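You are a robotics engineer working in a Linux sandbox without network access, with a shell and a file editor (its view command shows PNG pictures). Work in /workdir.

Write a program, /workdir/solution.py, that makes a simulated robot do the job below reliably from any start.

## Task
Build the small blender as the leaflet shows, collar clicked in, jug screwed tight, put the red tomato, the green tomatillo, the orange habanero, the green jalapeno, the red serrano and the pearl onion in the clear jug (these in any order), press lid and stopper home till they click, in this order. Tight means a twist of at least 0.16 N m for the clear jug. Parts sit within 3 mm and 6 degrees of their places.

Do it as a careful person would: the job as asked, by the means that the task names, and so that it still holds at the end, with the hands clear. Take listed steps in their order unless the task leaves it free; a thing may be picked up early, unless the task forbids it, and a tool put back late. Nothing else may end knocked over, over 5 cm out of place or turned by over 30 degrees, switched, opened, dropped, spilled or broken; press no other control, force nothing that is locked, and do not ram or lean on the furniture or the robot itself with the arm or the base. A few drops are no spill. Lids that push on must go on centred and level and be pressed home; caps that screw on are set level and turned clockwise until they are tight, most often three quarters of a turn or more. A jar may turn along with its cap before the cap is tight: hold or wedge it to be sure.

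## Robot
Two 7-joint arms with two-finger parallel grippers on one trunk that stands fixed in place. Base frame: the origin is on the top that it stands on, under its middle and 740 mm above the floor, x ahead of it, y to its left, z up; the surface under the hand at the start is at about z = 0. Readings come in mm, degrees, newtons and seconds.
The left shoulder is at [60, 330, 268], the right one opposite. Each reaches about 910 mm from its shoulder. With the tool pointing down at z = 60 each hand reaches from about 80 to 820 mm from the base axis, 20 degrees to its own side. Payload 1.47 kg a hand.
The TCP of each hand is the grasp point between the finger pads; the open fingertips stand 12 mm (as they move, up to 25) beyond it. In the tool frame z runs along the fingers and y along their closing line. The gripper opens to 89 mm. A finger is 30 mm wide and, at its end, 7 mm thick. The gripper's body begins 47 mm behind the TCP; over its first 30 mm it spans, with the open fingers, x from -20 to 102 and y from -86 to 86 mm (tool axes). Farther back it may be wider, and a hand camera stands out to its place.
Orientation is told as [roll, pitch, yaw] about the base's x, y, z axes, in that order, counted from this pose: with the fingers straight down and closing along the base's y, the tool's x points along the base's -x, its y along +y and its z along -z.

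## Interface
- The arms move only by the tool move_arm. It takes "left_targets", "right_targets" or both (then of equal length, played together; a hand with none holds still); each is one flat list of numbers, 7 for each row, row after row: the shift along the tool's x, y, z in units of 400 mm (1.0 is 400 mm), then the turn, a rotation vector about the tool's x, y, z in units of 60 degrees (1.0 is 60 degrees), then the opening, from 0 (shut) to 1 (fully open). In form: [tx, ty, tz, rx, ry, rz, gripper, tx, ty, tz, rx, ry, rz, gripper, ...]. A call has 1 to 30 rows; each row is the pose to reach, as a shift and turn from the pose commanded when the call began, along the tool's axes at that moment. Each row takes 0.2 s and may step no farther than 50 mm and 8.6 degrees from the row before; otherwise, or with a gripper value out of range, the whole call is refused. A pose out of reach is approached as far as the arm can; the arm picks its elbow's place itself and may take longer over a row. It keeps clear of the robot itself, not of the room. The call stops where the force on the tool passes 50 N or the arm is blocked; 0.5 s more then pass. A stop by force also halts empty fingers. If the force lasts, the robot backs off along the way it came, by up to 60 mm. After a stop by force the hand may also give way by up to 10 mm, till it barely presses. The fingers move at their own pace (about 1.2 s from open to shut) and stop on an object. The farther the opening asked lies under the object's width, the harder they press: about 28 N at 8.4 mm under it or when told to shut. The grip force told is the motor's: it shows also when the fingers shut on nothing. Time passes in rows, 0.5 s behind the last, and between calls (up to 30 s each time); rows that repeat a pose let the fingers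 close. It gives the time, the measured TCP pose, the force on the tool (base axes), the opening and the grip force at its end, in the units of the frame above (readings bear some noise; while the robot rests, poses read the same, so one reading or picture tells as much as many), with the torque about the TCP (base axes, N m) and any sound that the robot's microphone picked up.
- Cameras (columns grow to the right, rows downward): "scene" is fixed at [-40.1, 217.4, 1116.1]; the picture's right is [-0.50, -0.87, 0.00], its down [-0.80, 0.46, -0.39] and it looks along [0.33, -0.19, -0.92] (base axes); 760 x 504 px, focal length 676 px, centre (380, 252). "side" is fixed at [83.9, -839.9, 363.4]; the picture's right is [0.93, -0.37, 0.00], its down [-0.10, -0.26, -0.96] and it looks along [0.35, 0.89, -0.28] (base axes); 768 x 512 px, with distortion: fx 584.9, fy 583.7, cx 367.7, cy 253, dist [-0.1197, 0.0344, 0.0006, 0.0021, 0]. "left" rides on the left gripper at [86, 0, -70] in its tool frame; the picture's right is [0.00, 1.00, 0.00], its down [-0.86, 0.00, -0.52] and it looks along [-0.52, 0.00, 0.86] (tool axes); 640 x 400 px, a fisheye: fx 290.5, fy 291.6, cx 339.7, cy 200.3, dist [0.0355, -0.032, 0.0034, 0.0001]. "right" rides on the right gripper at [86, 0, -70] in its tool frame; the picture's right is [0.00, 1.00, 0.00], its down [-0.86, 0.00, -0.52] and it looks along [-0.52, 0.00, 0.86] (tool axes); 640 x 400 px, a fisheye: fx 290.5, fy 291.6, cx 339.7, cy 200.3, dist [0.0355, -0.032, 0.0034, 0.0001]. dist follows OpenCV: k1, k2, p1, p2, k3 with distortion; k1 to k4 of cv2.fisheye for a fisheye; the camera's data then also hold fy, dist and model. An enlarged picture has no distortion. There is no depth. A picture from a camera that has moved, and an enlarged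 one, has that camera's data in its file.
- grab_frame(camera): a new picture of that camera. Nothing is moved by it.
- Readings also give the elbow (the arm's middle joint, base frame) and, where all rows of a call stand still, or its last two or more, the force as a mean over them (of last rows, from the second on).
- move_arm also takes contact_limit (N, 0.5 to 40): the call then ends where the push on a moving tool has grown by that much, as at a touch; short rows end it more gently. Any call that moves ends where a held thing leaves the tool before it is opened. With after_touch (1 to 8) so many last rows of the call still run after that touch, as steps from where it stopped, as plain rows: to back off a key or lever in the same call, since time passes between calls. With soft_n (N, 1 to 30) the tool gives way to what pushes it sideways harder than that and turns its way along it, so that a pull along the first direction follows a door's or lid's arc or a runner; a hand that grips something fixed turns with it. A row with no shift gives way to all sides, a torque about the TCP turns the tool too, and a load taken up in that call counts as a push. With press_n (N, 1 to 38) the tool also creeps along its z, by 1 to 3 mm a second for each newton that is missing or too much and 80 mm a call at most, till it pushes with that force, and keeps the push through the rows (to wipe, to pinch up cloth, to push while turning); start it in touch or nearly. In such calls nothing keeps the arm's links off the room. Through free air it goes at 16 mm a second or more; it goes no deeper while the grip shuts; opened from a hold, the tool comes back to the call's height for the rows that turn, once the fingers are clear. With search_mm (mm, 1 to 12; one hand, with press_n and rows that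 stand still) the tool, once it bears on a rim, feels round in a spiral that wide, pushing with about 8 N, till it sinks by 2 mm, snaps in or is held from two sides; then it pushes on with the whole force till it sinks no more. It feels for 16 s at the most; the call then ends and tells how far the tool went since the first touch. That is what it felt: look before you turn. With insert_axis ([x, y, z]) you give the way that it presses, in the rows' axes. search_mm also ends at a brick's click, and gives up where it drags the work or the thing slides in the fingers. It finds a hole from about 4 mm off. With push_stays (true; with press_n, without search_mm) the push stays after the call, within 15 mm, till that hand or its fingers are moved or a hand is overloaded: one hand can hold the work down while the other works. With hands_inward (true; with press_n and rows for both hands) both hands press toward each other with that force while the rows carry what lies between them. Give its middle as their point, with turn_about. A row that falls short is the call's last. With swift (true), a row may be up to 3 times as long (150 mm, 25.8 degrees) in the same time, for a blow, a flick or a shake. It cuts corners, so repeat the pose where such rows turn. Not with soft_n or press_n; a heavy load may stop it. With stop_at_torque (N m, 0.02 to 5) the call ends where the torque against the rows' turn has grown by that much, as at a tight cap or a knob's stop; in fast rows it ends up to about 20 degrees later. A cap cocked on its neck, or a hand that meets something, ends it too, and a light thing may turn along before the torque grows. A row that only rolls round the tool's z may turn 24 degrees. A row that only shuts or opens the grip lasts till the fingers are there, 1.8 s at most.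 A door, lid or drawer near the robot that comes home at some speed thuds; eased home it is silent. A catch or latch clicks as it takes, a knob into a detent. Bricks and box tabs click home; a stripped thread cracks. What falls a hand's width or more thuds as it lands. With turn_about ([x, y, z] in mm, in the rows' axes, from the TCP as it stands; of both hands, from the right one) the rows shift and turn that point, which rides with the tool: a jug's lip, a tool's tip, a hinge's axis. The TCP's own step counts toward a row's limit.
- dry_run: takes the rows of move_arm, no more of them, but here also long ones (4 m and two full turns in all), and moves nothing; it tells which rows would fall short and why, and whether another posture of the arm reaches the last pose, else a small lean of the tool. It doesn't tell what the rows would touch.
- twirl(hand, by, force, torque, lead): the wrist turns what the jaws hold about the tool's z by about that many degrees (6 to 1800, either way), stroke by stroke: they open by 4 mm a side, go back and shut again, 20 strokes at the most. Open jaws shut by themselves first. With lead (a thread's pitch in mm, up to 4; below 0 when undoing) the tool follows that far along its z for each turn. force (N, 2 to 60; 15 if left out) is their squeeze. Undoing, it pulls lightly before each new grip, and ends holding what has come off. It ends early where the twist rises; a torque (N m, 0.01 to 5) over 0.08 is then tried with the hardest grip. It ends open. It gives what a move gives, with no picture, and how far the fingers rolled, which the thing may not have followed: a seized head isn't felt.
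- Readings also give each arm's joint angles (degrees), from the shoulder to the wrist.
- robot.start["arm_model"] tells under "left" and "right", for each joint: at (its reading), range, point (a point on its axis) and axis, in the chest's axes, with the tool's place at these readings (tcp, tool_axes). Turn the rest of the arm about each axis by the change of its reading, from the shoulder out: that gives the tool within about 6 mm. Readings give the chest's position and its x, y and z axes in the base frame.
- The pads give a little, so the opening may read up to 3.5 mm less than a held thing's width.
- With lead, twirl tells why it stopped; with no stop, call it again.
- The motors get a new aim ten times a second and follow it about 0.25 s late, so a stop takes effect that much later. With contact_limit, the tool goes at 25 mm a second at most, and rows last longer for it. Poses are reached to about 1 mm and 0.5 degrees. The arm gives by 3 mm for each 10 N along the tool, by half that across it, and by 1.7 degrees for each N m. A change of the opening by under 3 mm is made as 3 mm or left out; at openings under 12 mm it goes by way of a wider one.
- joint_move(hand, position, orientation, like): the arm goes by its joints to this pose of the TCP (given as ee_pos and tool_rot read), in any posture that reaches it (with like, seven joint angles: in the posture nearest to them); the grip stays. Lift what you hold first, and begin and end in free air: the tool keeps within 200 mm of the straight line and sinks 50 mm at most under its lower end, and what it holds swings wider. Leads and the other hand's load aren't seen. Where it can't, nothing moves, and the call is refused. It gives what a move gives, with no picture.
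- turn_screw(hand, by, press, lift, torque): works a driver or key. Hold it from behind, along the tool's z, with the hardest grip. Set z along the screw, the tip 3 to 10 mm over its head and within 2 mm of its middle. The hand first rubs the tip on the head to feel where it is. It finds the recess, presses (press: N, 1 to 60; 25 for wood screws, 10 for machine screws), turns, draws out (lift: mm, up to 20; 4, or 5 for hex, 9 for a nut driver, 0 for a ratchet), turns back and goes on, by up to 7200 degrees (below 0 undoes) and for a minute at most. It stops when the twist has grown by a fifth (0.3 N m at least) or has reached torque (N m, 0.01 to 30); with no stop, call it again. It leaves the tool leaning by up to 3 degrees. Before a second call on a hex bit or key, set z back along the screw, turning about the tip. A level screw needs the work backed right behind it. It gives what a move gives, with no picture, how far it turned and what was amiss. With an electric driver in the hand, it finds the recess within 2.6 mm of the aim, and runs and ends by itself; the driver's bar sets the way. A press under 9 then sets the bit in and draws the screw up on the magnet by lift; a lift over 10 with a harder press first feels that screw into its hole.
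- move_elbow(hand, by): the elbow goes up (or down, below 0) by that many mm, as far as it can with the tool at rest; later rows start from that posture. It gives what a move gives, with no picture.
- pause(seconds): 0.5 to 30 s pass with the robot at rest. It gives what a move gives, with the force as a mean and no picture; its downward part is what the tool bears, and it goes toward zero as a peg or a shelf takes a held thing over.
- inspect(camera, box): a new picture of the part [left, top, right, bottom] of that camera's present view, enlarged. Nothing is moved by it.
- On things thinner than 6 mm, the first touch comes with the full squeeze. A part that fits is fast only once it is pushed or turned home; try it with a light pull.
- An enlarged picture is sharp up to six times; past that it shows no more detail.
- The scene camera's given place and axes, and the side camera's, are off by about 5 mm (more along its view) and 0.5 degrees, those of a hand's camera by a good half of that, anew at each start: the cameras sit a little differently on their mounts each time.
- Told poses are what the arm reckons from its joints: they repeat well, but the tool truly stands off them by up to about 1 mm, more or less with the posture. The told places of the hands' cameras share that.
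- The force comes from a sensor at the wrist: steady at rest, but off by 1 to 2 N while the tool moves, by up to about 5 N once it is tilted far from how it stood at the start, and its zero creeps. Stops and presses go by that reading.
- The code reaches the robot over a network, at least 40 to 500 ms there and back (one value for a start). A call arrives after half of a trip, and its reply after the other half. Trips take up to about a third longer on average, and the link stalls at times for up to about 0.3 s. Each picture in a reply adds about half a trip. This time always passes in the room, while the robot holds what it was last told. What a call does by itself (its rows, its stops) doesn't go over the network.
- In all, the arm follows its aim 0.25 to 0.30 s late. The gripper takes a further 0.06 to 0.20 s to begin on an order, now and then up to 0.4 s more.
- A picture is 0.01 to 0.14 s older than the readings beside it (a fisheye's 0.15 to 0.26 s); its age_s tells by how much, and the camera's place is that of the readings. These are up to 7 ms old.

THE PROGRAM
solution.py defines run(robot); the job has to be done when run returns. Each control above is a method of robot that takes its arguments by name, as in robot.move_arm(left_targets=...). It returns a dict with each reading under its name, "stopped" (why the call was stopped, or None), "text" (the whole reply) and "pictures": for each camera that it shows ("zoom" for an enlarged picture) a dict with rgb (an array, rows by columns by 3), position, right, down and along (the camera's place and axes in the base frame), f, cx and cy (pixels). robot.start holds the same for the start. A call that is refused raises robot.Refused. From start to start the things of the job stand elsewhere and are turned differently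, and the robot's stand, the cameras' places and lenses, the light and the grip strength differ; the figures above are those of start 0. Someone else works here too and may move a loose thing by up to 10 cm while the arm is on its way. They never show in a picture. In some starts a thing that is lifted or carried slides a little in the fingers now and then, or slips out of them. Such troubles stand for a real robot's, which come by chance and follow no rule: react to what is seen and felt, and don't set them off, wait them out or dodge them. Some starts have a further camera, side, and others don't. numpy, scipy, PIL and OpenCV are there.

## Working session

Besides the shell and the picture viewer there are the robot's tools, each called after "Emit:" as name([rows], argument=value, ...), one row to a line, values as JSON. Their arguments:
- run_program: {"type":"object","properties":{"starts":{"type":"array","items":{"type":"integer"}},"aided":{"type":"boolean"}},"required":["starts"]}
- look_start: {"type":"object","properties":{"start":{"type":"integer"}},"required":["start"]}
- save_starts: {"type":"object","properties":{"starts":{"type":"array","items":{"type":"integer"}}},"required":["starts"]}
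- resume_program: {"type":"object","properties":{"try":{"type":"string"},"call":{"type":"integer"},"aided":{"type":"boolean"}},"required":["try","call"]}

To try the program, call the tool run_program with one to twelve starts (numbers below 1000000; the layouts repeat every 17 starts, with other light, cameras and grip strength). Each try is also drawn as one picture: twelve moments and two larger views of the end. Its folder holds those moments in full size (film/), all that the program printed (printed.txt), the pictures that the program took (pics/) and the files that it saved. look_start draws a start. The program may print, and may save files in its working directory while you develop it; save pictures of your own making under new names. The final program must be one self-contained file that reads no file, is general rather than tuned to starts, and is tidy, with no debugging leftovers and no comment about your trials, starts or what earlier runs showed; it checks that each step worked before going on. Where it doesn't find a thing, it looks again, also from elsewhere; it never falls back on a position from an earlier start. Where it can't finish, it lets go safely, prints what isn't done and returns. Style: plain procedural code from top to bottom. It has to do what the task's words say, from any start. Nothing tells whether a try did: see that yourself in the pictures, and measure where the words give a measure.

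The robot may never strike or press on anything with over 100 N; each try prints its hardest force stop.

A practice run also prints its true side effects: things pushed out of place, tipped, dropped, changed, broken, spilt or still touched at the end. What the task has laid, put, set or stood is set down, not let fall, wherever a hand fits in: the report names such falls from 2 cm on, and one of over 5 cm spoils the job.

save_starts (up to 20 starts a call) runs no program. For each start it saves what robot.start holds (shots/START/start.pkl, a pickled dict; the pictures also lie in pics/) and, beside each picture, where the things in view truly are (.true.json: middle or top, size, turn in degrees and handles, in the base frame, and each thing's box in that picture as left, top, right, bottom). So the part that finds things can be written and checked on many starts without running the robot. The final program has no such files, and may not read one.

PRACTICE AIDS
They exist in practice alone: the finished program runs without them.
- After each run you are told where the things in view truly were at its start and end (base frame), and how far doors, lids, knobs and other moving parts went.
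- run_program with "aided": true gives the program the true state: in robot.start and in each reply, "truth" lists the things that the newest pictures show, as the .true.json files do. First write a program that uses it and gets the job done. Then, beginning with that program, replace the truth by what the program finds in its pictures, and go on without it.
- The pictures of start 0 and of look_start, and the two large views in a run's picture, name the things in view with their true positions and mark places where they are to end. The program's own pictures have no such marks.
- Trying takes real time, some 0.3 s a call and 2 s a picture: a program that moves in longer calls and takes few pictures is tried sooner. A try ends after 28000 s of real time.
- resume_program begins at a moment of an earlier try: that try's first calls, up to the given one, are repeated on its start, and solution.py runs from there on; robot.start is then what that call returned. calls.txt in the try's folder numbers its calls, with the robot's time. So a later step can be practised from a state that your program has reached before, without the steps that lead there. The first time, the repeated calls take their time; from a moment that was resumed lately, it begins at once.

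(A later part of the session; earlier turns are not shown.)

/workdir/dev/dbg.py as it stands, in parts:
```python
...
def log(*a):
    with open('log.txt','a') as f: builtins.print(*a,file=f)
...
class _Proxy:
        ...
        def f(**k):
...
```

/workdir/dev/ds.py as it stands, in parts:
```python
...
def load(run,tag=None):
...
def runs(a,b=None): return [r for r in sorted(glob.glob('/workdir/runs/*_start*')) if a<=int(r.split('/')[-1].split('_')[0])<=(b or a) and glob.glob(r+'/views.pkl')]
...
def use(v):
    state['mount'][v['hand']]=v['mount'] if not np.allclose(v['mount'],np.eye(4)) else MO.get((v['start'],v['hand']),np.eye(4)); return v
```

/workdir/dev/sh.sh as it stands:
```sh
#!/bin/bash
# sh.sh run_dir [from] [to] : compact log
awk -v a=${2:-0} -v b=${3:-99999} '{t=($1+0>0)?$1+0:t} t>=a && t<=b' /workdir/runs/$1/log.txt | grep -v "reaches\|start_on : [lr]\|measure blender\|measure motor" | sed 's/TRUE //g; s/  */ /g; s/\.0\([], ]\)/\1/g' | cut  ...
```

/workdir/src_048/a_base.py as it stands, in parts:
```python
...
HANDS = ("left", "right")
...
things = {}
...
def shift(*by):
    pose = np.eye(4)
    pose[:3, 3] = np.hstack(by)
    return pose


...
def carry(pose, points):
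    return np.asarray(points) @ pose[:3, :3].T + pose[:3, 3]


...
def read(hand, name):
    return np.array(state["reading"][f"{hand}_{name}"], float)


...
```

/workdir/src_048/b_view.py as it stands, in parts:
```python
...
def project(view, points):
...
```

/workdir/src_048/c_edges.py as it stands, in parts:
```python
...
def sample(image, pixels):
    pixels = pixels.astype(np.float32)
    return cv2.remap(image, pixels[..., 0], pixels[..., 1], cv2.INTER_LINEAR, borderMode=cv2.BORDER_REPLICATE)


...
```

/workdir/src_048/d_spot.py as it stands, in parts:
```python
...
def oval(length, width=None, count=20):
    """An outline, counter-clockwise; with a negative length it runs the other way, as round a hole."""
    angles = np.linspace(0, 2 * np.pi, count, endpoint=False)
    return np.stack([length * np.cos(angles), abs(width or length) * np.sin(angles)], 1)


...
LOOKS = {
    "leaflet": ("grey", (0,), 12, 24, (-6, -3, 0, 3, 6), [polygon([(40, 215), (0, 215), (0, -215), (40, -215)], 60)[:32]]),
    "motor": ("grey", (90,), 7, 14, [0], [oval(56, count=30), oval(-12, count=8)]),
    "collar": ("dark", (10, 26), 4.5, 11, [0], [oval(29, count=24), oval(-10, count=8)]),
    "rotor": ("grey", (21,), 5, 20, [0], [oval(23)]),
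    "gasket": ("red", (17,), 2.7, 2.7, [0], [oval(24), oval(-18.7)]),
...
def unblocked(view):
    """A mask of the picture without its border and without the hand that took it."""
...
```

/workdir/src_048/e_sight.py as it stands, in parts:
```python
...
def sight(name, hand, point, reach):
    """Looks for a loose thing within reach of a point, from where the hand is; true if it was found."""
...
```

View /workdir/my/m1.png

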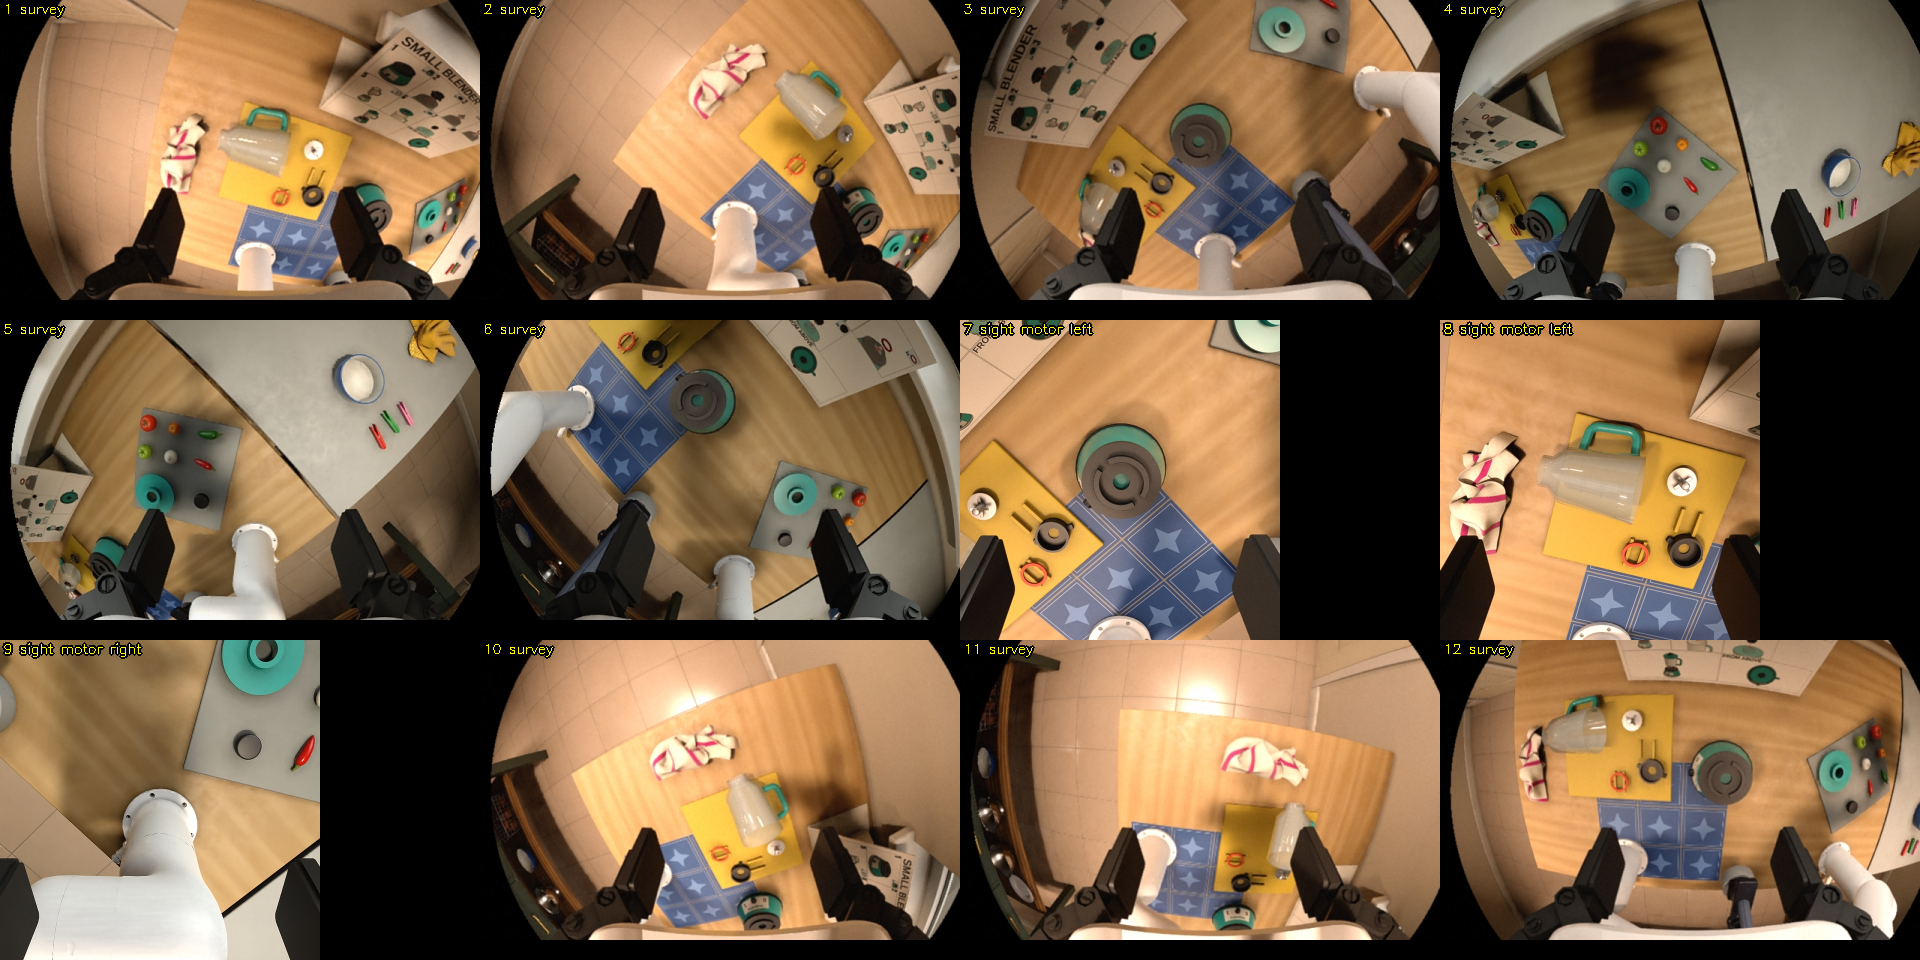

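```bash
cd /workdir && cat > dev/t44.py <<'E'
exec(open('/workdir/dev/ds.py').read())
R=[];seen=set()
for r in runs(48)+runs(44)+runs(43)+runs(39):
    st=int(r.split('start')[-1])
    if st in seen: continue
    seen.add(st)
    vs=load(r,'survey|calibrate|sight motor')
    for h in HANDS:
        sv=[v for v in vs if v['hand']==h and v['tag'].startswith('survey')][:3]
        hs=np.array([np.median(v['rgb'][388:398,260:420].reshape(-1,3),0) for v in sv])+1
        pl=[]
        for v in sv:
            m=v['true']['motor']; P=carry(shift(*m[:2,3],0),np.insert(oval(46),2,92,axis=1)); px=project(v,P)
            if unblocked(v)[np.clip(px[:,1].astype(int),0,399),np.clip(px[:,0].astype(int),0,639)].mean()>0.9: pl.append(np.median(sample(v['rgb'].astype(np.float32),px[None])[0],0))
        if not pl: continue
        pl=np.mean(pl,0); f=lambda c:np.log(c[...,[0,2]]/c[...,1:2])
        R.append([*f(hs.mean(0)),*f(pl)])
        print(st,h,'housing',hs.mean(0).round(),f(hs.mean(0)),'sd',f(hs).std(0),'plate',pl.round(),f(pl))
R=np.array(R); print(R.mean(0),R.std(0)); print(np.corrcoef(R.T)); print((R[:,2:]-R[:,:2]).mean(0),(R[:,2:]-R[:,:2]).std(0))
E
OMP_NUM_THREADS=1 python3 dev/t44.py
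```

```text
0 left housing [216. 208. 192.] [ 0.04 -0.08] sd [0.01 0.02] plate [48. 46. 41.] [ 0.04 -0.1 ]
0 right housing [172. 177. 169.] [-0.03 -0.05] sd [0.01 0.01] plate [35. 35. 32.] [-0.02 -0.11]
27 left housing [160. 143. 123.] [ 0.11 -0.15] sd [0.05 0.07] plate [60. 56. 52.] [ 0.06 -0.07]
27 right housing [198. 175. 148.] [ 0.12 -0.17] sd [0.11 0.13] plate [64. 58. 54.] [ 0.11 -0.07]
28 left housing [156. 140. 113.] [ 0.11 -0.21] sd [0.05 0.07] plate [39. 36. 28.] [ 0.09 -0.25]
28 right housing [189. 170. 144.] [ 0.11 -0.17] sd [0.09 0.16] plate [28. 26. 21.] [ 0.08 -0.21]
29 left housing [141. 123. 106.] [ 0.14 -0.14] sd [0.11 0.19] plate [36. 34. 36.] [0.05 0.05]
29 right housing [170. 172. 173.] [-0.01  0.  ] sd [0.08 0.05] plate [26. 30. 34.] [-0.12  0.14]
35 left housing [128. 110.  89.] [ 0.15 -0.21] sd [0.01 0.03] plate [44. 40. 37.] [ 0.1  -0.06]
35 right housing [170. 149. 138.] [ 0.13 -0.07] sd [0.04 0.06] plate [50. 43. 35.] [ 0.15 -0.2 ]
43 left housing [131. 116.  93.] [ 0.12 -0.22] sd [0.01 0.03] plate [48. 43. 37.] [ 0.12 -0.15]
43 right housing [241. 237. 225.] [ 0.02 -0.05] sd [0.04 0.05] plate [115. 109.  98.] [ 0.05 -0.1 ]
48 left housing [156. 138. 110.] [ 0.13 -0.22] sd [0.06 0.15] plate [44. 39. 35.] [ 0.1  -0.11]
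48 right housing [253. 254. 250.] [-0.   -0.01] sd [0.   0.02] plate [29. 24. 22.] [ 0.16 -0.1 ]
53 left housing [154. 142. 127.] [ 0.09 -0.11] sd [0.05 0.08] plate [78. 75. 73.] [ 0.05 -0.02]
53 right housing [231. 228. 219.] [ 0.01 -0.04] sd [0.03 0.03] plate [50. 46. 44.] [ 0.07 -0.05]
55 left housing [179. 144. 113.] [ 0.22 -0.24] sd [0.08 0.14] plate [69. 56. 45.] [ 0.21 -0.21]
55 right housing [164. 154. 141.] [ 0.06 -0.09] sd [0.1  0.12] plate [59. 53. 46.] [ 0.1  -0.15]
57 left housing [135. 122. 103.] [ 0.1  -0.17] sd [0.06 0.11] plate [68. 58. 47.] [ 0.17 -0.2 ]
57 right housing [202. 175. 144.] [ 0.14 -0.2 ] sd [0.17 0.2 ] plate [82. 63. 52.] [ 0.26 -0.19]
59 left housing [151. 137. 120.] [ 0.1  -0.13] sd [0.06 0.07] plate [51. 49. 46.] [ 0.04 -0.05]
59 right housing [241. 217. 194.] [ 0.11 -0.11] sd [0.02 0.02] plate [95. 90. 85.] [ 0.06 -0.05]
64 left housing [153. 147. 139.] [ 0.04 -0.05] sd [0.04 0.09] plate [68. 66. 66.] [ 0.04 -0.01]
64 right housing [170. 155. 135.] [ 0.1  -0.14] sd [0.05 0.11] plate [51. 49. 47.] [ 0.04 -0.04]
23 left housing [142. 143. 135.] [-0.   -0.05] sd [0.04 0.07] plate [49. 50. 49.] [-0.01 -0.03]
23 right housing [193. 180. 154.] [ 0.07 -0.16] sd [0.07 0.12] plate [59. 57. 56.] [ 0.03 -0.03]
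24 left housing [176. 153. 130.] [ 0.14 -0.17] sd [0.05 0.06] plate [61. 56. 50.] [ 0.09 -0.1 ]
24 right housing [201. 172. 140.] [ 0.16 -0.2 ] sd [0.06 0.13] plate [76. 68. 62.] [ 0.1 -0.1]
25 left housing [121. 104.  87.] [ 0.15 -0.18] sd [0.02 0.06] plate [78. 72. 67.] [ 0.08 -0.06]
25 right housing [184. 178. 171.] [ 0.03 -0.04] sd [0.03 0.08] plate [101.  97.  98.] [0.04 0.01]
37 left housing [148. 132. 115.] [ 0.11 -0.14] sd [0.06 0.07] plate [64. 60. 57.] [ 0.07 -0.05]
5 left housing [152. 137. 118.] [ 0.1  -0.15] sd [0.06 0.07] plate [41. 39. 35.] [ 0.04 -0.11]
5 right housing [244. 243. 239.] [ 0.01 -0.02] sd [0.01 0.01] plate [98. 90. 82.] [ 0.09 -0.1 ]
1 left housing [129. 115. 100.] [ 0.12 -0.14] sd [0.06 0.07] plate [47. 45. 43.] [ 0.05 -0.05]
1 right housing [158. 150. 143.] [ 0.05 -0.05] sd [0.01 0.01] plate [46. 43. 39.] [ 0.07 -0.08]
13 left housing [156. 146. 135.] [ 0.07 -0.08] sd [0.08 0.1 ] plate [56. 49. 44.] [ 0.13 -0.11]
13 right housing [242. 225. 206.] [ 0.07 -0.09] sd [0.01 0.01] plate [52. 46. 41.] [ 0.14 -0.12]
14 left housing [199. 187. 168.] [ 0.06 -0.11] sd [0.06 0.08] plate [59. 53. 47.] [ 0.1  -0.12]
14 right housing [185. 180. 173.] [ 0.03 -0.04] sd [0.01 0.02] plate [52. 45. 33.] [ 0.15 -0.3 ]
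15 left housing [166. 146. 115.] [ 0.12 -0.24] sd [0.02 0.09] plate [61. 58. 51.] [ 0.06 -0.13]
15 right housing [180. 167. 148.] [ 0.08 -0.12] sd [0.06 0.06] plate [22. 19. 16.] [ 0.12 -0.17]
16 left housing [119. 107.  90.] [ 0.11 -0.17] sd [0.02 0.01] plate [74. 72. 69.] [ 0.03 -0.04]
16 right housing [189. 183. 171.] [ 0.03 -0.07] sd [0.02 0.04] plate [115. 113. 115.] [0.01 0.01]
2 left housing [132. 116.  98.] [ 0.13 -0.17] sd [0.05 0.09] plate [53. 49. 44.] [ 0.09 -0.09]
2 right housing [198. 180. 156.] [ 0.1  -0.14] sd [0.08 0.13] plate [77. 71. 68.] [ 0.08 -0.05]
3 left housing [125. 113.  96.] [ 0.1  -0.17] sd [0.06 0.08] plate [81. 74. 67.] [ 0.09 -0.1 ]
4 left housing [158. 139. 117.] [ 0.13 -0.17] sd [0.1  0.19] plate [35. 32. 29.] [ 0.07 -0.09]
4 right housing [157. 150. 140.] [ 0.05 -0.07] sd [0.12 0.13] plate [27. 24. 22.] [ 0.1  -0.11]
7 left housing [113. 101.  87.] [ 0.11 -0.15] sd [0.07 0.11] plate [55. 52. 45.] [ 0.06 -0.14]
7 right housing [240. 234. 219.] [ 0.02 -0.07] sd [0.02 0.01] plate [96. 90. 81.] [ 0.07 -0.11]
9 left housing [147. 128. 112.] [ 0.13 -0.13] sd [0.06 0.07] plate [57. 53. 50.] [ 0.08 -0.04]
9 right housing [162. 146. 125.] [ 0.11 -0.16] sd [0.07 0.12] plate [80. 74. 70.] [ 0.08 -0.06]
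10 left housing [164. 147. 130.] [ 0.11 -0.12] sd [0.05 0.06] plate [62. 59. 56.] [ 0.05 -0.04]
10 right housing [145. 138. 133.] [ 0.05 -0.04] sd [0.04 0.05] plate [62. 59. 56.] [ 0.05 -0.04]
11 left housing [124. 103.  78.] [ 0.19 -0.27] sd [0.01 0.01] plate [22. 18. 20.] [0.19 0.06]
11 right housing [182. 164. 144.] [ 0.1  -0.13] sd [0.09 0.13] plate [24. 22. 22.] [ 0.07 -0.02]
12 left housing [186. 175. 152.] [ 0.06 -0.14] sd [0.03 0.04] plate [68. 68. 63.] [-0.   -0.07]
12 right housing [184. 169. 148.] [ 0.09 -0.13] sd [0.06 0.05] plate [60. 55. 50.] [ 0.08 -0.09]
6 left housing [167. 149. 130.] [ 0.11 -0.13] sd [0.06 0.07] plate [62. 56. 51.] [ 0.1  -0.08]
6 right housing [241. 236. 228.] [ 0.02 -0.03] sd [0.03 0.04] plate [49. 45. 43.] [ 0.07 -0.05]
8 left housing [137. 119.  97.] [ 0.14 -0.21] sd [0.06 0.08] plate [85. 81. 74.] [ 0.05 -0.09]
8 right housing [180. 159. 135.] [ 0.12 -0.16] sd [0.02 0.04] plate [84. 78. 72.] [ 0.07 -0.09]
[ 0.09 -0.13  0.08 -0.09] [0.05 0.06 0.06 0.07]
[[ 1.   -0.89  0.49 -0.14]
 [-0.89  1.   -0.38  0.19]
 [ 0.49 -0.38  1.   -0.59]
 [-0.14  0.19 -0.59  1.  ]]
[-0.01  0.04] [0.05 0.09]
```

```bash
cd /workdir && cat > dev/t45.py <<'E'
# far sightings under synthetic colour casts
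exec(open('/workdir/dev/ds.py').read())
from multiprocessing import Pool
import os
if os.path.exists('/workdir/dev/try45.py'): exec(open('/workdir/dev/try45.py').read())
CASTS={'none':(0,0),'warm':(0.12,-0.14),'cool':(-0.15,0.17),'green':(-0.09,-0.09),'pink':(0.09,0.09)}
names=sys.argv[1].split(',') if len(sys.argv)>1 and sys.argv[1]!='all' else [n for n in LOOKS if n!='leaflet']
def cast(v,c):
    w={k:x for k,x in v.items() if not isinstance(k,(int,float))}
    w['rgb']=np.clip(v['rgb']*np.exp([c[0],0,c[1]]),0,255).astype(np.uint8); return w
def mid(n,P): return carry(P,[0,0,{'jug':75,'motor':92}.get(n,12)])
def one(r):
    global close_view
    out=[]; done=set()
    for v in load(r,'sight '):
        n=v['tag'].split()[1]
        if n in done or n not in names or n not in v['things']: continue
        done.add(n); use(v)
        t=v['raw'][n]; pt=mid(n,v['things'][n]); tc=np.array(t['centre'])
        if np.linalg.norm((pt-tc)[:2])>80: continue
        for cn,c in CASTS.items():
            things.clear(); things.update({k:p.copy() for k,p in v['things'].items()}); w=cast(v,c)
            close_view=lambda *a:w
            ok=sight(n,v['hand'],pt,110)
            P=things[n]; p=carry(P,[23,0,74.7]) if n=='jug' else mid(n,P)
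            e=np.linalg.norm((p-(tc if n!='motor' else v['true'][n][:3,3]))[:2])
            out.append((n,cn,r[-11:],v['no'],'ok' if ok and e<9 else 'WRONG %d'%e if ok else 'miss'))
    return out
R={}
for r in runs(39)+runs(43,44)+runs(48): R[int(r.split('start')[-1])]=r
with Pool(2) as p: res=sum(p.map(one,list(R.values()),1),[])
for n in names:
    print(n,len([x for x in res if x[0]==n])//len(CASTS),{c:[f'{x[2].split("start")[1]}:{x[4]}' for x in res if x[:2]==(n,c) and x[4]!='ok'] for c in CASTS})
E
rm -f dev/try45.py; time OMP_NUM_THREADS=1 python3 dev/t45.py all
```

```text
motor 31 {'none': ['55:miss'], 'warm': ['0:miss', '1:miss', '14:miss', '3:miss', '13:miss', '15:miss', '9:miss', '25:miss', '35:miss', '43:miss', '59:miss', '64:miss'], 'cool': ['10:miss'], 'green': ['55:miss'], 'pink': []}
collar 31 {'none': [], 'warm': [], 'cool': [], 'green': [], 'pink': []}
rotor 31 {'none': [], 'warm': [], 'cool': [], 'green': [], 'pink': []}
gasket 30 {'none': [], 'warm': [], 'cool': [], 'green': [], 'pink': []}
jug 31 {'none': [], 'warm': [], 'cool': ['10:miss'], 'green': [], 'pink': []}
lid 31 {'none': [], 'warm': ['12:miss', '14:miss', '15:miss', '57:miss'], 'cool': ['0:miss', '1:miss', '10:miss', '11:miss', '12:miss', '2:miss', '5:miss', '6:miss', '15:miss', '16:miss', '4:miss', '9:miss', '23:miss', '25:miss', '27:miss', '37:miss', '53:miss', '64:miss'], 'green': [], 'pink': ['15:miss', '25:miss', '29:miss']}
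stopper 21 {'none': [], 'warm': [], 'cool': [], 'green': [], 'pink': []}
tomato 31 {'none': [], 'warm': [], 'cool': [], 'green': ['7:miss', '8:miss', '53:miss'], 'pink': []}
tomatillo 31 {'none': [], 'warm': ['57:miss'], 'cool': ['0:miss', '10:miss', '11:miss', '3:miss', '6:miss', '16:miss', '23:miss', '25:miss', '28:miss', '29:miss', '37:miss', '53:miss', '64:miss'], 'green': ['29:miss'], 'pink': ['57:miss']}
onion 31 {'none': [], 'warm': [], 'cool': ['3:miss'], 'green': [], 'pink': []}
habanero 31 {'none': [], 'warm': ['3:miss', '7:WRONG 117', '8:miss', '43:miss'], 'cool': ['10:miss', '3:miss', '7:miss', '8:miss', '13:miss', '29:miss', '43:miss', '53:miss'], 'green': ['10:miss', '3:miss', '7:miss', '8:miss', '13:miss', '29:miss', '43:miss', '53:miss'], 'pink': []}
jalapeno 31 {'none': [], 'warm': [], 'cool': ['29:miss'], 'green': [], 'pink': []}
serrano 31 {'none': [], 'warm': [], 'cool': [], 'green': [], 'pink': []}
real	4m12.828s
user	7m42.350s
sys	0m6.727s
```

```bash
cd /workdir && for r in runs/048_*; do echo "== $r"; W=175 dev/sh.sh ${r:5} | grep "DRIFT\|LOOSE\|BACKOFF\|False\|stop=[^N]\|NO \|tamp\|find_blender\|feel_in\|SLID" | grep -v "touch .*False\|stroke .*False" | head -40; done | cut -c1-175
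```

```text
== runs/048_start0
 [move_arm t=160 stop=None reach=False heard=snap]
 191 DRIFT rotor joint_move swing left z=270 by [0.1 0.9 3.5] w=12.9 f=28.3
 801 DRIFT serrano joint_move swing right z=400 by [1.8 1. 0.2] w=14.8 f=4.1
 [move_arm t=881.4 stop=None reach=False heard=snap]
 940 feel_in stopper right: True took 11s by [ 0.3 -1.6 -6.6] stopper [318, 89, 278] yaw 64 tilt 1 z [266, 290]
 [move_arm t=962.4 stop=None reach=False heard=snap]
== runs/048_start27
 150 feel_in collar right: True took 6s by [-1.5 0.6 -7.7] collar [399, -194, 106] yaw 171 tilt 1 z [95, 116]
 [move_arm t=172.4 stop=None reach=False heard=snap]
 343 tamp_gasket : gasket [400, -195, 107] yaw -177 tilt 8 z [100, 113]
 371 tamp_gasket : gasket [400, -194, 104] yaw -176 tilt 2 z [101, 108]
 867 DRIFT jalapeno move_arm start_on z=269 by [-1.3 1.5 0.8] w=19.2 f=4.1
 [move_arm t=983.9 stop=stopped in row 3 (right hand): the held thing left the tool; the comma reach=False heard=thud]
 984 DRIFT lid move_arm start_on z=282 by [ 1.9 1.4 235.1] w=8.3 f=1.7
 985 DRIFT lid move_arm start_on z=399 by [ 0.2 0.4 117.5] w=0 f=23.6
BACKOFF 985.2 lid [ 487.4 -595.8 399.2] 0 23.6 lid [492, -598, 22] yaw 12 tilt 0 z [8, 36]
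 [move_arm t=1065.2 stop=None reach=False heard=snap]
 1119 feel_in stopper right: True took 10s by [-2. -0.5 -3.4] stopper [395, -195, 281] yaw 33 tilt 0 z [268, 293]
 [move_arm t=1138.8 stop=None reach=False heard=snap]
== runs/048_start28
 [move_arm t=153.4 stop=None reach=False heard=snap]
 314 tamp_gasket : gasket [412, -262, 105] yaw -53 tilt 9 z [98, 112]
 347 tamp_gasket : gasket [413, -262, 107] yaw -53 tilt 14 z [97, 117]
 380 tamp_gasket : gasket [412, -262, 105] yaw -52 tilt 4 z [101, 108]
 407 tamp_gasket : gasket [412, -262, 104] yaw -52 tilt 2 z [100, 107]
 [joint_move t=453.7 stop=stopped (right hand): the arm was blocked; the commanded pose is now t reach=False heard=None]
 454 travel left: NO TRAVEL
 [move_arm t=1000 stop=None reach=False heard=snap]
 1026 take stopper right: False w=0 f=22.6 stopper [241, -551, 20] yaw 30 tilt 0 z [8, 32]
BACKOFF 1026.1 stopper [ 281.5 -503.4 45.7] 0 22.6 stopper [241, -551, 20] yaw 30 tilt 0 z [8, 32]
 [move_arm t=1099.8 stop=None reach=False heard=snap]
== runs/048_start29
 [move_arm t=162.1 stop=None reach=False heard=snap]
 [joint_move t=257.8 stop=stopped (right hand): the held thing left the tool; the commanded pose reach=False heard=thud]
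 258 DRIFT gasket joint_move swing right z=266 by [-125.4 -62.3 186.5] w=0 f=20.0
BACKOFF 257.8 gasket [355.8 173.4 265.8] 0 20 gasket [323, 204, 10] yaw -122 tilt 0 z [8, 12]
 292 take gasket right: False w=14 f=0.1 gasket [323, 205, 10] yaw -122 tilt 0 z [8, 12]
BACKOFF 292.3 gasket [301.2 209.1 38.3] 14 0.1 gasket [323, 205, 10] yaw -122 tilt 0 z [8, 12]
 331 take gasket right: False w=14 f=0 gasket [323, 205, 10] yaw -122 tilt 0 z [8, 12]
BACKOFF 331.2 gasket [339.8 218. 44.2] 14 0 gasket [323, 205, 10] yaw -122 tilt 0 z [8, 12]
 363 take gasket left: False w=14.5 f=0 gasket [323, 205, 10] yaw -122 tilt 0 z [8, 12]
BACKOFF 362.8 gasket [341.8 215.3 50.2] 14.5 0 gasket [323, 205, 10] yaw -122 tilt 0 z [8, 12]
 454 tamp_gasket : gasket [403, 76, 104] yaw -98 tilt 6 z [98, 109]
 982 DRIFT jalapeno move_arm close_view right z=314 by [1.3 1.5 0.1] w=18.8 f=4.2
 [move_arm t=1113.4 stop=None reach=False heard=snap]
 [move_arm t=1185.3 stop=None reach=False heard=snap]
== runs/048_start35
 [move_arm t=159.4 stop=None reach=False heard=snap]
 [move_arm t=189.6 stop=stopped in row 4 (left hand): the held thing left the tool; the comman reach=False heard=None]
 190 DRIFT rotor move_arm take rotor left z=142 by [ 1.5 -0.6 83.2] w=0 f=23.2
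BACKOFF 189.6 rotor [467.6 57.3 142.2] 0 23.2 rotor [469, 57, 27] yaw -179 tilt 0 z [8, 45]
 256 feel_in rotor right: True took 12s by [ -1.2 -1.1 -13.9] rotor [403, -173, 106] yaw 176 tilt 2 z [86, 126]
 415 DRIFT jug move_arm orbit left z=253 by [-1.9 2.9 -1.6] w=8.7 f=28.3
 [move_arm t=949 stop=None reach=False heard=snap]
 958 sight stopper right: #72 False err [-126. 36. 0.] tilt 0.0/0
 [move_arm t=1026.5 stop=None reach=False heard=snap]
== runs/048_start43
 [move_arm t=144 stop=None reach=False heard=snap]
 297 tamp_gasket : gasket [304, -230, 104] yaw -97 tilt 8 z [98, 111]
 326 tamp_gasket : gasket [304, -230, 103] yaw -98 tilt 2 z [100, 106]
 [move_arm t=911.1 stop=None reach=False heard=snap]
 [move_arm t=979.9 stop=None reach=False heard=snap]
== runs/048_start48
 [move_arm t=197.9 stop=stopped in row 4 (left hand): the held thing left the tool; the comman reach=False heard=snap]
 386 tamp_gasket : gasket [417, 60, 103] yaw -144 tilt 4 z [98, 107]
 [move_arm t=1130.8 stop=None reach=False heard=snap]
 1200 feel_in stopper left: True took 2s by [ 0. 0.3 -5. ] stopper [417, 62, 278] yaw 106 tilt 1 z [266, 290]
 [move_arm t=1226.7 stop=None reach=False heard=snap]
== runs/048_start53
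 [move_arm t=139.5 stop=None reach=False heard=snap]
 179 DRIFT rotor move_arm bring rotor left z=187 by [-0.7 0.3 4.1] w=12.9 f=27.6
 237 bring gasket right: False
 251 find_blender : left
 322 DRIFT jug joint_move swing left z=400 by [2.2 1.1 3.6] w=8.7 f=27.3
 [move_arm t=862.1 stop=None reach=False heard=snap]
 908 feel_in stopper right: True took 2s by [-0.7 -0.6 -5.1] stopper [323, -127, 279] yaw 44 tilt 0 z [267, 291]
 [move_arm t=931 stop=None reach=False heard=snap]
== runs/048_start55
 47 sight motor left: #7 False err [ 3.27 -0.5 -0. ] tilt 0.0/0 yaw -1
 52 sight motor left: #8 False err [ 3.27 -0.5 -0. ] tilt 0.0/0 yaw -1
 58 sight motor right: #9 False err [ 3.27 -0.5 -0. ] tilt 0.0/0 yaw -1
 100 sight motor left: #16 False err [ 3.27 -0.5 -0. ] tilt 0.0/0 yaw -1
 106 sight motor right: #17 False err [ 3.27 -0.5 -0. ] tilt 0.0/0 yaw -1
 112 sight motor left: #18 False err [ 3.27 -0.5 -0. ] tilt 0.0/0 yaw -1
 117 sight motor right: #19 False err [ 3.27 -0.5 -0. ] tilt 0.0/0 yaw -1
 156 sight motor left: #26 False err [ 3.27 -0.5 -0. ] tilt 0.0/0 yaw -1
 161 sight motor left: #27 False err [ 3.27 -0.5 -0. ] tilt 0.0/0 yaw -1
 166 sight motor right: #28 False err [ 3.27 -0.5 -0. ] tilt 0.0/0 yaw -1
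 171 sight motor left: #29 False err [ 3.27 -0.5 -0. ] tilt 0.0/0 yaw -1
== runs/048_start57
 39 sight motor right: #7 False err [-97.78 126.06 0. ] tilt 0.0/0 yaw 80
 [move_arm t=156.3 stop=None reach=False heard=snap]
 309 DRIFT jug joint_move swing left z=400 by [ 3.1 -0.2 5. ] w=8 f=27.5
 [move_arm t=335.5 stop=stopped in row 5 (left hand): the torque grew by the amount asked; the reach=False heard=None]
 508 DRIFT tomato joint_move swing right z=400 by [1.7 0.8 0.6] w=39.1 f=4.1
 731 DRIFT jalapeno joint_move swing right z=400 by [2.1 0. 0.3] w=18.8 f=3.8
 784 DRIFT serrano move_arm close_view right z=400 by [2.2 0. 0.6] w=14.4 f=3.6
 [move_arm t=820.5 stop=stopped in row 4 (right hand): the held thing left the tool; the comma reach=False heard=None]
 820 DRIFT lid move_arm take lid right z=125 by [ 0.4 1.8 79.6] w=18.1 f=1.2
 820 LOOSE lid 18.1 1.2 lid [333, -459, 22] yaw 173 tilt 0 z [8, 36]
BACKOFF 820.5 lid [ 333.5 -457.5 124.9] 18.1 1.2 lid [333, -459, 22] yaw 173 tilt 0 z [8, 36]
 [move_arm t=895.7 stop=None reach=False heard=snap]
 927 DRIFT stopper move_arm start_on z=280 by [-0.7 -0.2 4.6] w=35.5 f=24.7
 950 feel_in stopper right: True took 9s by [-1.6 -0.2 -4.1] stopper [388, -193, 280] yaw -129 tilt 1 z [268, 293]
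 [move_arm t=969.6 stop=None reach=False heard=snap]
== runs/048_start59
 109 take collar right: False w=71.9 f=0 collar [262, -5, 18] yaw -88 tilt 0 z [8, 28]
BACKOFF 109.2 collar [232.3 1.7 47. ] 71.9 0 collar [262, -5, 18] yaw -88 tilt 0 z [8, 28]
 [move_arm t=180.9 stop=None reach=False heard=snap]
 320 tamp_gasket : gasket [333, -172, 102] yaw 164 tilt 2 z [99, 106]
 363 DRIFT jug move_arm bring jug left z=274 by [ 1.8 -1.9 3.3] w=8.9 f=28.0
 367 travel right: NO TRAVEL
 752 DRIFT jalapeno move_arm bring jalapeno right z=315 by [ 1. -1.3 -1.4] w=19.5 f=5.0
 848 DRIFT lid move_arm start_on z=400 by [ 0.7 -1.7 -0.5] w=45.5 f=27.4
 [move_arm t=885.9 stop=None reach=False heard=snap]
 894 sight stopper right: #73 False err [-131. 30. 0.] tilt 0.0/0
 [move_arm t=953.3 stop=None reach=False heard=snap]
== runs/048_start64
 107 take collar left: False w=0 f=22.6 collar [383, 359, 18] yaw -36 tilt 0 z [8, 28]
BACKOFF 106.8 collar [308.6 410.4 42.9] 0 22.6 collar [383, 359, 18] yaw -36 tilt 0 z [8, 28]
 [move_arm t=178.7 stop=None reach=False heard=snap]
 314 tamp_gasket : gasket [323, 34, 103] yaw -138 tilt 4 z [99, 107]
 345 DRIFT jug move_arm take jug left z=229 by [ 13.5 -14.4 1.9] w=9.2 f=28.6
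 351 DRIFT jug joint_move swing left z=400 by [-4.6 11.5 13.7] w=8 f=27.8
 353 DRIFT jug move_arm bring jug left z=276 by [ 2.9 -0.5 5.7] w=7.2 f=28.4
 368 sight_hanging_jug left: False ctr-err [-27.64 6.34 5.67] yaw 10 tilt 0.3/13 foot [ 2.39 -0.33 130.87] motor err [ 0.16 -0.38 0. ] tilt 0.0/0 yaw 0 jug [346, 50, 200] yaw 
 368 bring jug left: False
 383 find_blender : right
 414 sight_hanging_jug left: False ctr-err [-19.57 -21.32 5.63] yaw 10 tilt 0.4/13 foot [ 1.08 1.78 130.04] motor err [ 0.31 -0.29 0. ] tilt 0.0/0 yaw 0 jug [320, 64, 199] yaw
 414 bring jug left: False
 420 DRIFT jug joint_move swing left z=398 by [4.2 0.5 4.6] w=6.8 f=27.7
 428 find_blender : right
 436 DRIFT jug joint_move swing left z=400 by [ 3.8 -0.3 2.8] w=6.8 f=27.9
 452 sight_hanging_jug left: False ctr-err [-18.88 32.52 6.03] yaw 13 tilt 0.4/18 foot [ 2.69 0.19 130.26] motor err [ 0.39 -0.49 0. ] tilt 0.0/0 yaw 0 jug [355, 22, 199] yaw 
 452 bring jug left: False
 466 find_blender : right
 [joint_move t=480.5 stop=stopped (left hand): the arm was blocked (arm near the other arm); the reach=False heard=None]
 480 travel right: NO TRAVEL
 501 sight_hanging_jug left: False ctr-err [ -0.41 -38.41 5.91] yaw 13 tilt 0.1/18 foot [ -0.45 -0.32 130.17] motor err [ 0.51 -0.25 0. ] tilt 0.0/0 yaw 0 jug [302, 62, 199] y
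 501 bring jug left: False
 512 DRIFT jug move_arm put_in jug z=145 by [ 5. -1.7 3.4] w=6.4 f=27.7
BACKOFF 513.2 jug [551.7 430.5 144.5] 6.4 27.7 jug [500, 383, 60] yaw 139 tilt 76 z [-46, 166]
 558 travel right: NO TRAVEL
 588 DRIFT jug move_arm touch left z=253 by [-3.4 -0.8 0.9] w=9.2 f=28.1
 917 DRIFT habanero joint_move swing left z=400 by [ 1.4 -0.2 2.8] w=25.2 f=4.6
 [move_arm t=1099.1 stop=None reach=False heard=snap]
 1135 DRIFT stopper joint_move swing right z=400 by [ 0.6 -0.9 3.6] w=36 f=28.3
 [move_arm t=1167.5 stop=None reach=False heard=snap]
```

```bash
cd /workdir && W=200 dev/sh.sh 048_start28 425 500; grep -n "" runs/048_start28/calls.txt | awk -F'[ :]+' '{print}' | grep -E " (44[0-9]|45[0-9]|46[0-9])\.[0-9]" | cut -c1-260; echo; W=200 dev/sh.sh 048_start64 465 502; grep -E " (46[5-9]|47[0-9]|48[0-9])\.[0-9]" runs/048_start64/calls.txt | cut -c1-260
```

```text
 431 measure jug: #36 sup 0.55 ctr-err [ 3.36 -0.86 1.91] yaw 1 tilt 84.5/85
 438 touch right: False short [ 0.17 0.54 -0.51] F [ 0.7 0.6 -0.5] 
 440 gripped jug w=9.2 f=28 rel [59.8 61. 46.4]
 441 gripped jug w=9.2 f=28 rel [59.9 61.8 46.2]
 443 take jug right: True w=9.2 f=28.3 jug [522, 157, 163] yaw -23 tilt 83 z [68, 258]
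 before ctr-err [ 1.34 3.7 -0.03] yaw 8 tilt 0.3/1 foot [ 0.97 -1.31 129.19] motor err [0.52 0. 0. ] tilt 0.0/0 yaw -1 jug [434, -265, 204] yaw -2 tilt 1 z [128, 281]
 450 swing left: refused [ 246.2 -167.09 275.52] [ 75.31 -4.94 1.46 124.29 -38.56 41.88 -108.18]
 [joint_move t=453.7 stop=stopped (right hand): the arm was blocked; the commanded pose is now t reach=False heard=None]
 454 swing left: refused [ 246.2 -167.09 275.52] [ 75.31 -4.94 1.46 124.29 -38.56 41.88 -108.18]
 454 travel left: NO TRAVEL
 476 locate_foot : gap 0.26 moved [-0.2 0.19 -0.11]
 476 sight_hanging_jug right: True ctr-err [ 0.83 3.65 -0.76] yaw 10 tilt 1.2/1 foot [ 1.68 -2.36 128.11] motor err [0.52 0. 0. ] tilt 0.0/0 yaw -1 jug [434, -266, 204] yaw -2 tilt 1 z [128, 281]
 476 bring jug right: True
 480 settle right: foot [ -0.11 -0.01 115.02]
 483 touch right: True short [ 0.3 -1.5 5.6] F [ 1.4 -2.7 -2.2] [ -0.4 -0.84 108.32]jug [433, -264, 184] yaw -5 tilt 0 z [109, 259]
 485 orbit right: -20 tw -0.10 F [ 1. -2.6 -0.5] z 253.2 rel 44 m -68 [408, -264] foot 109 tilt 0
 488 orbit right: -20 tw -0.10 F [-0.1 -2.3 0.6] z 252.7 rel 24 m -68 [408, -264] foot 108 tilt 0
 491 orbit right: -20 tw -0.10 F [1.6 0.8 0.2] z 252.7 rel 4 m -68 [408, -264] foot 108 tilt 0
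 492 touch right: True short [ 0.1 0.2 -7.1] F [-0.5 -0.4 -1.5] [ 0.69 4.69 105.65]jug [421, -283, 183] yaw -64 tilt 0 z [108, 257]
 493 catch_thread right: True
 493 lower jug right: True
 496 put_in jug: jug [421, -282, 183] yaw -64 tilt 0 z [108, 257]
316:316 441.0 s move_arm
317:317 442.8 s move_arm
318:318 444.2 s move_arm
319:319 445.2 s move_arm
320:320 447.9 s joint_move
321:321 448.1 s dry_run
322:322 449.5 s move_arm
323:323 451.9 s joint_move
324:324 453.7 s joint_move
325:325 459.0 s joint_move
326:326 460.0 s move_arm
327:327 460.1 s inspect
328:328 461.4 s move_arm
329:329 461.5 s inspect
330:330 467.2 s joint_move
331:331 468.3 s move_arm
332:332 468.4 s inspect
333:333 469.6 s move_arm
334:334 469.7 s inspect

 466 find_blender : right
 before ctr-err [ 0.39 -38.61 6.01] yaw 14 tilt 0.1/18 foot [ -0.65 -0.52 130.27] motor err [ 0.51 -0.25 0. ] tilt 0.0/0 yaw 0 jug [301, 62, 199] yaw -165 tilt 18 z [104, 294]
 476 swing right: refused [130.93 34.9 275.52] [ 95.57 -19.23 3.2 133.29 -34.87 74.91 -69.4 ]
 [joint_move t=480.5 stop=stopped (left hand): the arm was blocked (arm near the other arm); the reach=False heard=None]
 480 swing right: refused [130.93 34.9 275.52] [ 95.57 -19.23 3.2 133.29 -34.87 74.91 -69.4 ]
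 480 travel right: NO TRAVEL
 485 swing right: refused [156.55 -60.69 275.52] [ 81.83 -60.01 7.56 162.43 -25.91 59.61 -113.46]
 485 swing right: refused [ 194.66 -108.12 450. ] [ 44.77 -19.02 0.14 98.77 14.38 122.71 -116.94]
 485 swing right: refused [ 199.25 -121.95 450. ] [ 15.08 -19.02 -0.8 114.37 44.9 130.08 -116.79]
 485 swing right: refused [189.96 -75.89 450. ] [ 68.84 -33.66 4.24 111.79 -12.27 100.5 -121.44]
 501 locate_foot : gap 4.28 moved [-11.14 -0.53 0.26]
 501 sight_hanging_jug left: False ctr-err [ -0.41 -38.41 5.91] yaw 13 tilt 0.1/18 foot [ -0.45 -0.32 130.17] motor err [ 0.51 -0.25 0. ] tilt 0.0/0 yaw 0 jug [302, 62, 199] yaw -164 tilt 18 z [104, 2
 501 bring jug left: False
352 465.0 s joint_move
353 466.0 s move_arm
354 466.1 s inspect
355 467.5 s move_arm
356 468.6 s move_arm
357 471.2 s joint_move
358 474.9 s joint_move
359 475.0 s dry_run
360 476.4 s move_arm
361 478.6 s joint_move
362 480.5 s joint_move
363 483.2 s joint_move
364 484.2 s move_arm
365 484.3 s inspect
366 485.4 s move_arm
367 485.5 s inspect
368 489.3 s joint_move
```

```bash
cd /workdir && W=200 dev/sh.sh 048_start29 230 460
```

```text
 238 measure gasket: #26 sup 0.92 err [-0.65 0.96 0.28] tilt 0.7/0
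 248 touch right: False short [ 0.14 -0.29 -0.09] F [ 0.1 -1.4 1.9] 
 250 gripped gasket w=7.2 f=28 rel [ -8.7 -20.6 19.5]
 251 gripped gasket w=7.2 f=28.1 rel [ -8.4 -20. 20.3]
 253 take gasket right: True w=7.2 f=27.9 gasket [274, 334, 143] yaw -94 tilt 2 z [140, 146]
 [joint_move t=257.8 stop=stopped (right hand): the held thing left the tool; the commanded pose reach=False heard=thud]
 258 DRIFT gasket joint_move swing right z=266 by [-125.4 -62.3 186.5] w=0 f=20.0
BACKOFF 257.8 gasket [355.8 173.4 265.8] 0 20 gasket [323, 204, 10] yaw -122 tilt 0 z [8, 12]
 272 measure gasket: #27 sup 0.88 err [ 0.07 -0.54 0.53] tilt 1.4/0
 284 measure gasket: #28 sup 0.92 err [-0.01 1.13 0.33] tilt 0.9/0
 292 touch right: True short [-0.67 -0.24 6.44] F [-0.1 0.4 0.4] 
 292 take gasket right: False w=14 f=0.1 gasket [323, 205, 10] yaw -122 tilt 0 z [8, 12]
BACKOFF 292.3 gasket [301.2 209.1 38.3] 14 0.1 gasket [323, 205, 10] yaw -122 tilt 0 z [8, 12]
 306 measure gasket: #29 sup 0.86 err [ 0.94 -1.3 3.67] tilt 2.5/0
 318 measure gasket: #30 sup 0.94 err [-0.13 0.6 0.2 ] tilt 0.3/0
 331 touch right: True short [-0.94 0.74 12.1 ] F [-1.3 2.2 1.2] 
 331 take gasket right: False w=14 f=0 gasket [323, 205, 10] yaw -122 tilt 0 z [8, 12]
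BACKOFF 331.2 gasket [339.8 218. 44.2] 14 0 gasket [323, 205, 10] yaw -122 tilt 0 z [8, 12]
 345 measure gasket: #31 sup 0.85 err [ 0.93 -1.54 3.71] tilt 2.7/0
 356 measure gasket: #32 sup 0.95 err [ 0.21 -0.95 0.66] tilt 0.8/0
 363 touch left: True short [ 0.64 -0.23 17.6 ] F [-0.1 -0.5 0.4] 
 363 take gasket left: False w=14.5 f=0 gasket [323, 205, 10] yaw -122 tilt 0 z [8, 12]
BACKOFF 362.8 gasket [341.8 215.3 50.2] 14.5 0 gasket [323, 205, 10] yaw -122 tilt 0 z [8, 12]
 375 measure gasket: #33 sup 0.85 err [ 0.03 -1.27 0.23] tilt 1.2/0
 388 measure gasket: #34 sup 0.93 err [-0.32 0.03 0.09] tilt 0.3/0
 396 touch right: False short [ 0.22 -0.44 -0.36] F [0.2 0.4 0.1] 
 398 gripped gasket w=5.2 f=26.2 rel [-10.5 -20.1 18.9]
 399 gripped gasket w=4.8 f=26.2 rel [-10.9 -20.5 20.5]
 401 take gasket right: True w=4.8 f=26.4 gasket [324, 203, 134] yaw -125 tilt 10 z [126, 141]
 411 measure gasket: #37 sup 0.72 err [-1.65 2.53 1.72] tilt 14.1/7
 411 bring gasket right: True
 412 settle right: foot [ -0.61 0.5 125.29]
 415 touch right: True short [ 0.5 0.1 11.6] F [0.1 0.4 0.2] [ -0.13 0.63 114.91]gasket [401, 77, 114] yaw -98 tilt 10 z [107, 122]
 415 lower gasket right: True
 417 put_in gasket: gasket [403, 75, 105] yaw -99 tilt 8 z [98, 111]
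 428 measure gasket: #38 sup 0.70 err [-1.78 2.17 0.8 ] tilt 9.0/8
 428 sight_gasket right: z 104 tilt 9 gasket [403, 75, 105] yaw -99 tilt 8 z [98, 111]
 446 touch right: False short [0.44 0.54 5.48] F [-1.3 0.3 6.9] 
 454 tamp_gasket : gasket [403, 76, 104] yaw -98 tilt 6 z [98, 109]
 457 measure gasket: #39 sup 0.60 err [-1.44 0.75 -1.24] tilt 4.7/6
 457 sight_gasket right: z 100.8 tilt 4.7 gasket [403, 76, 104] yaw -98 tilt 6 z [98, 109]
 457 fit_gasket : done gasket [403, 76, 104] yaw -98 tilt 6 z [98, 109]
```

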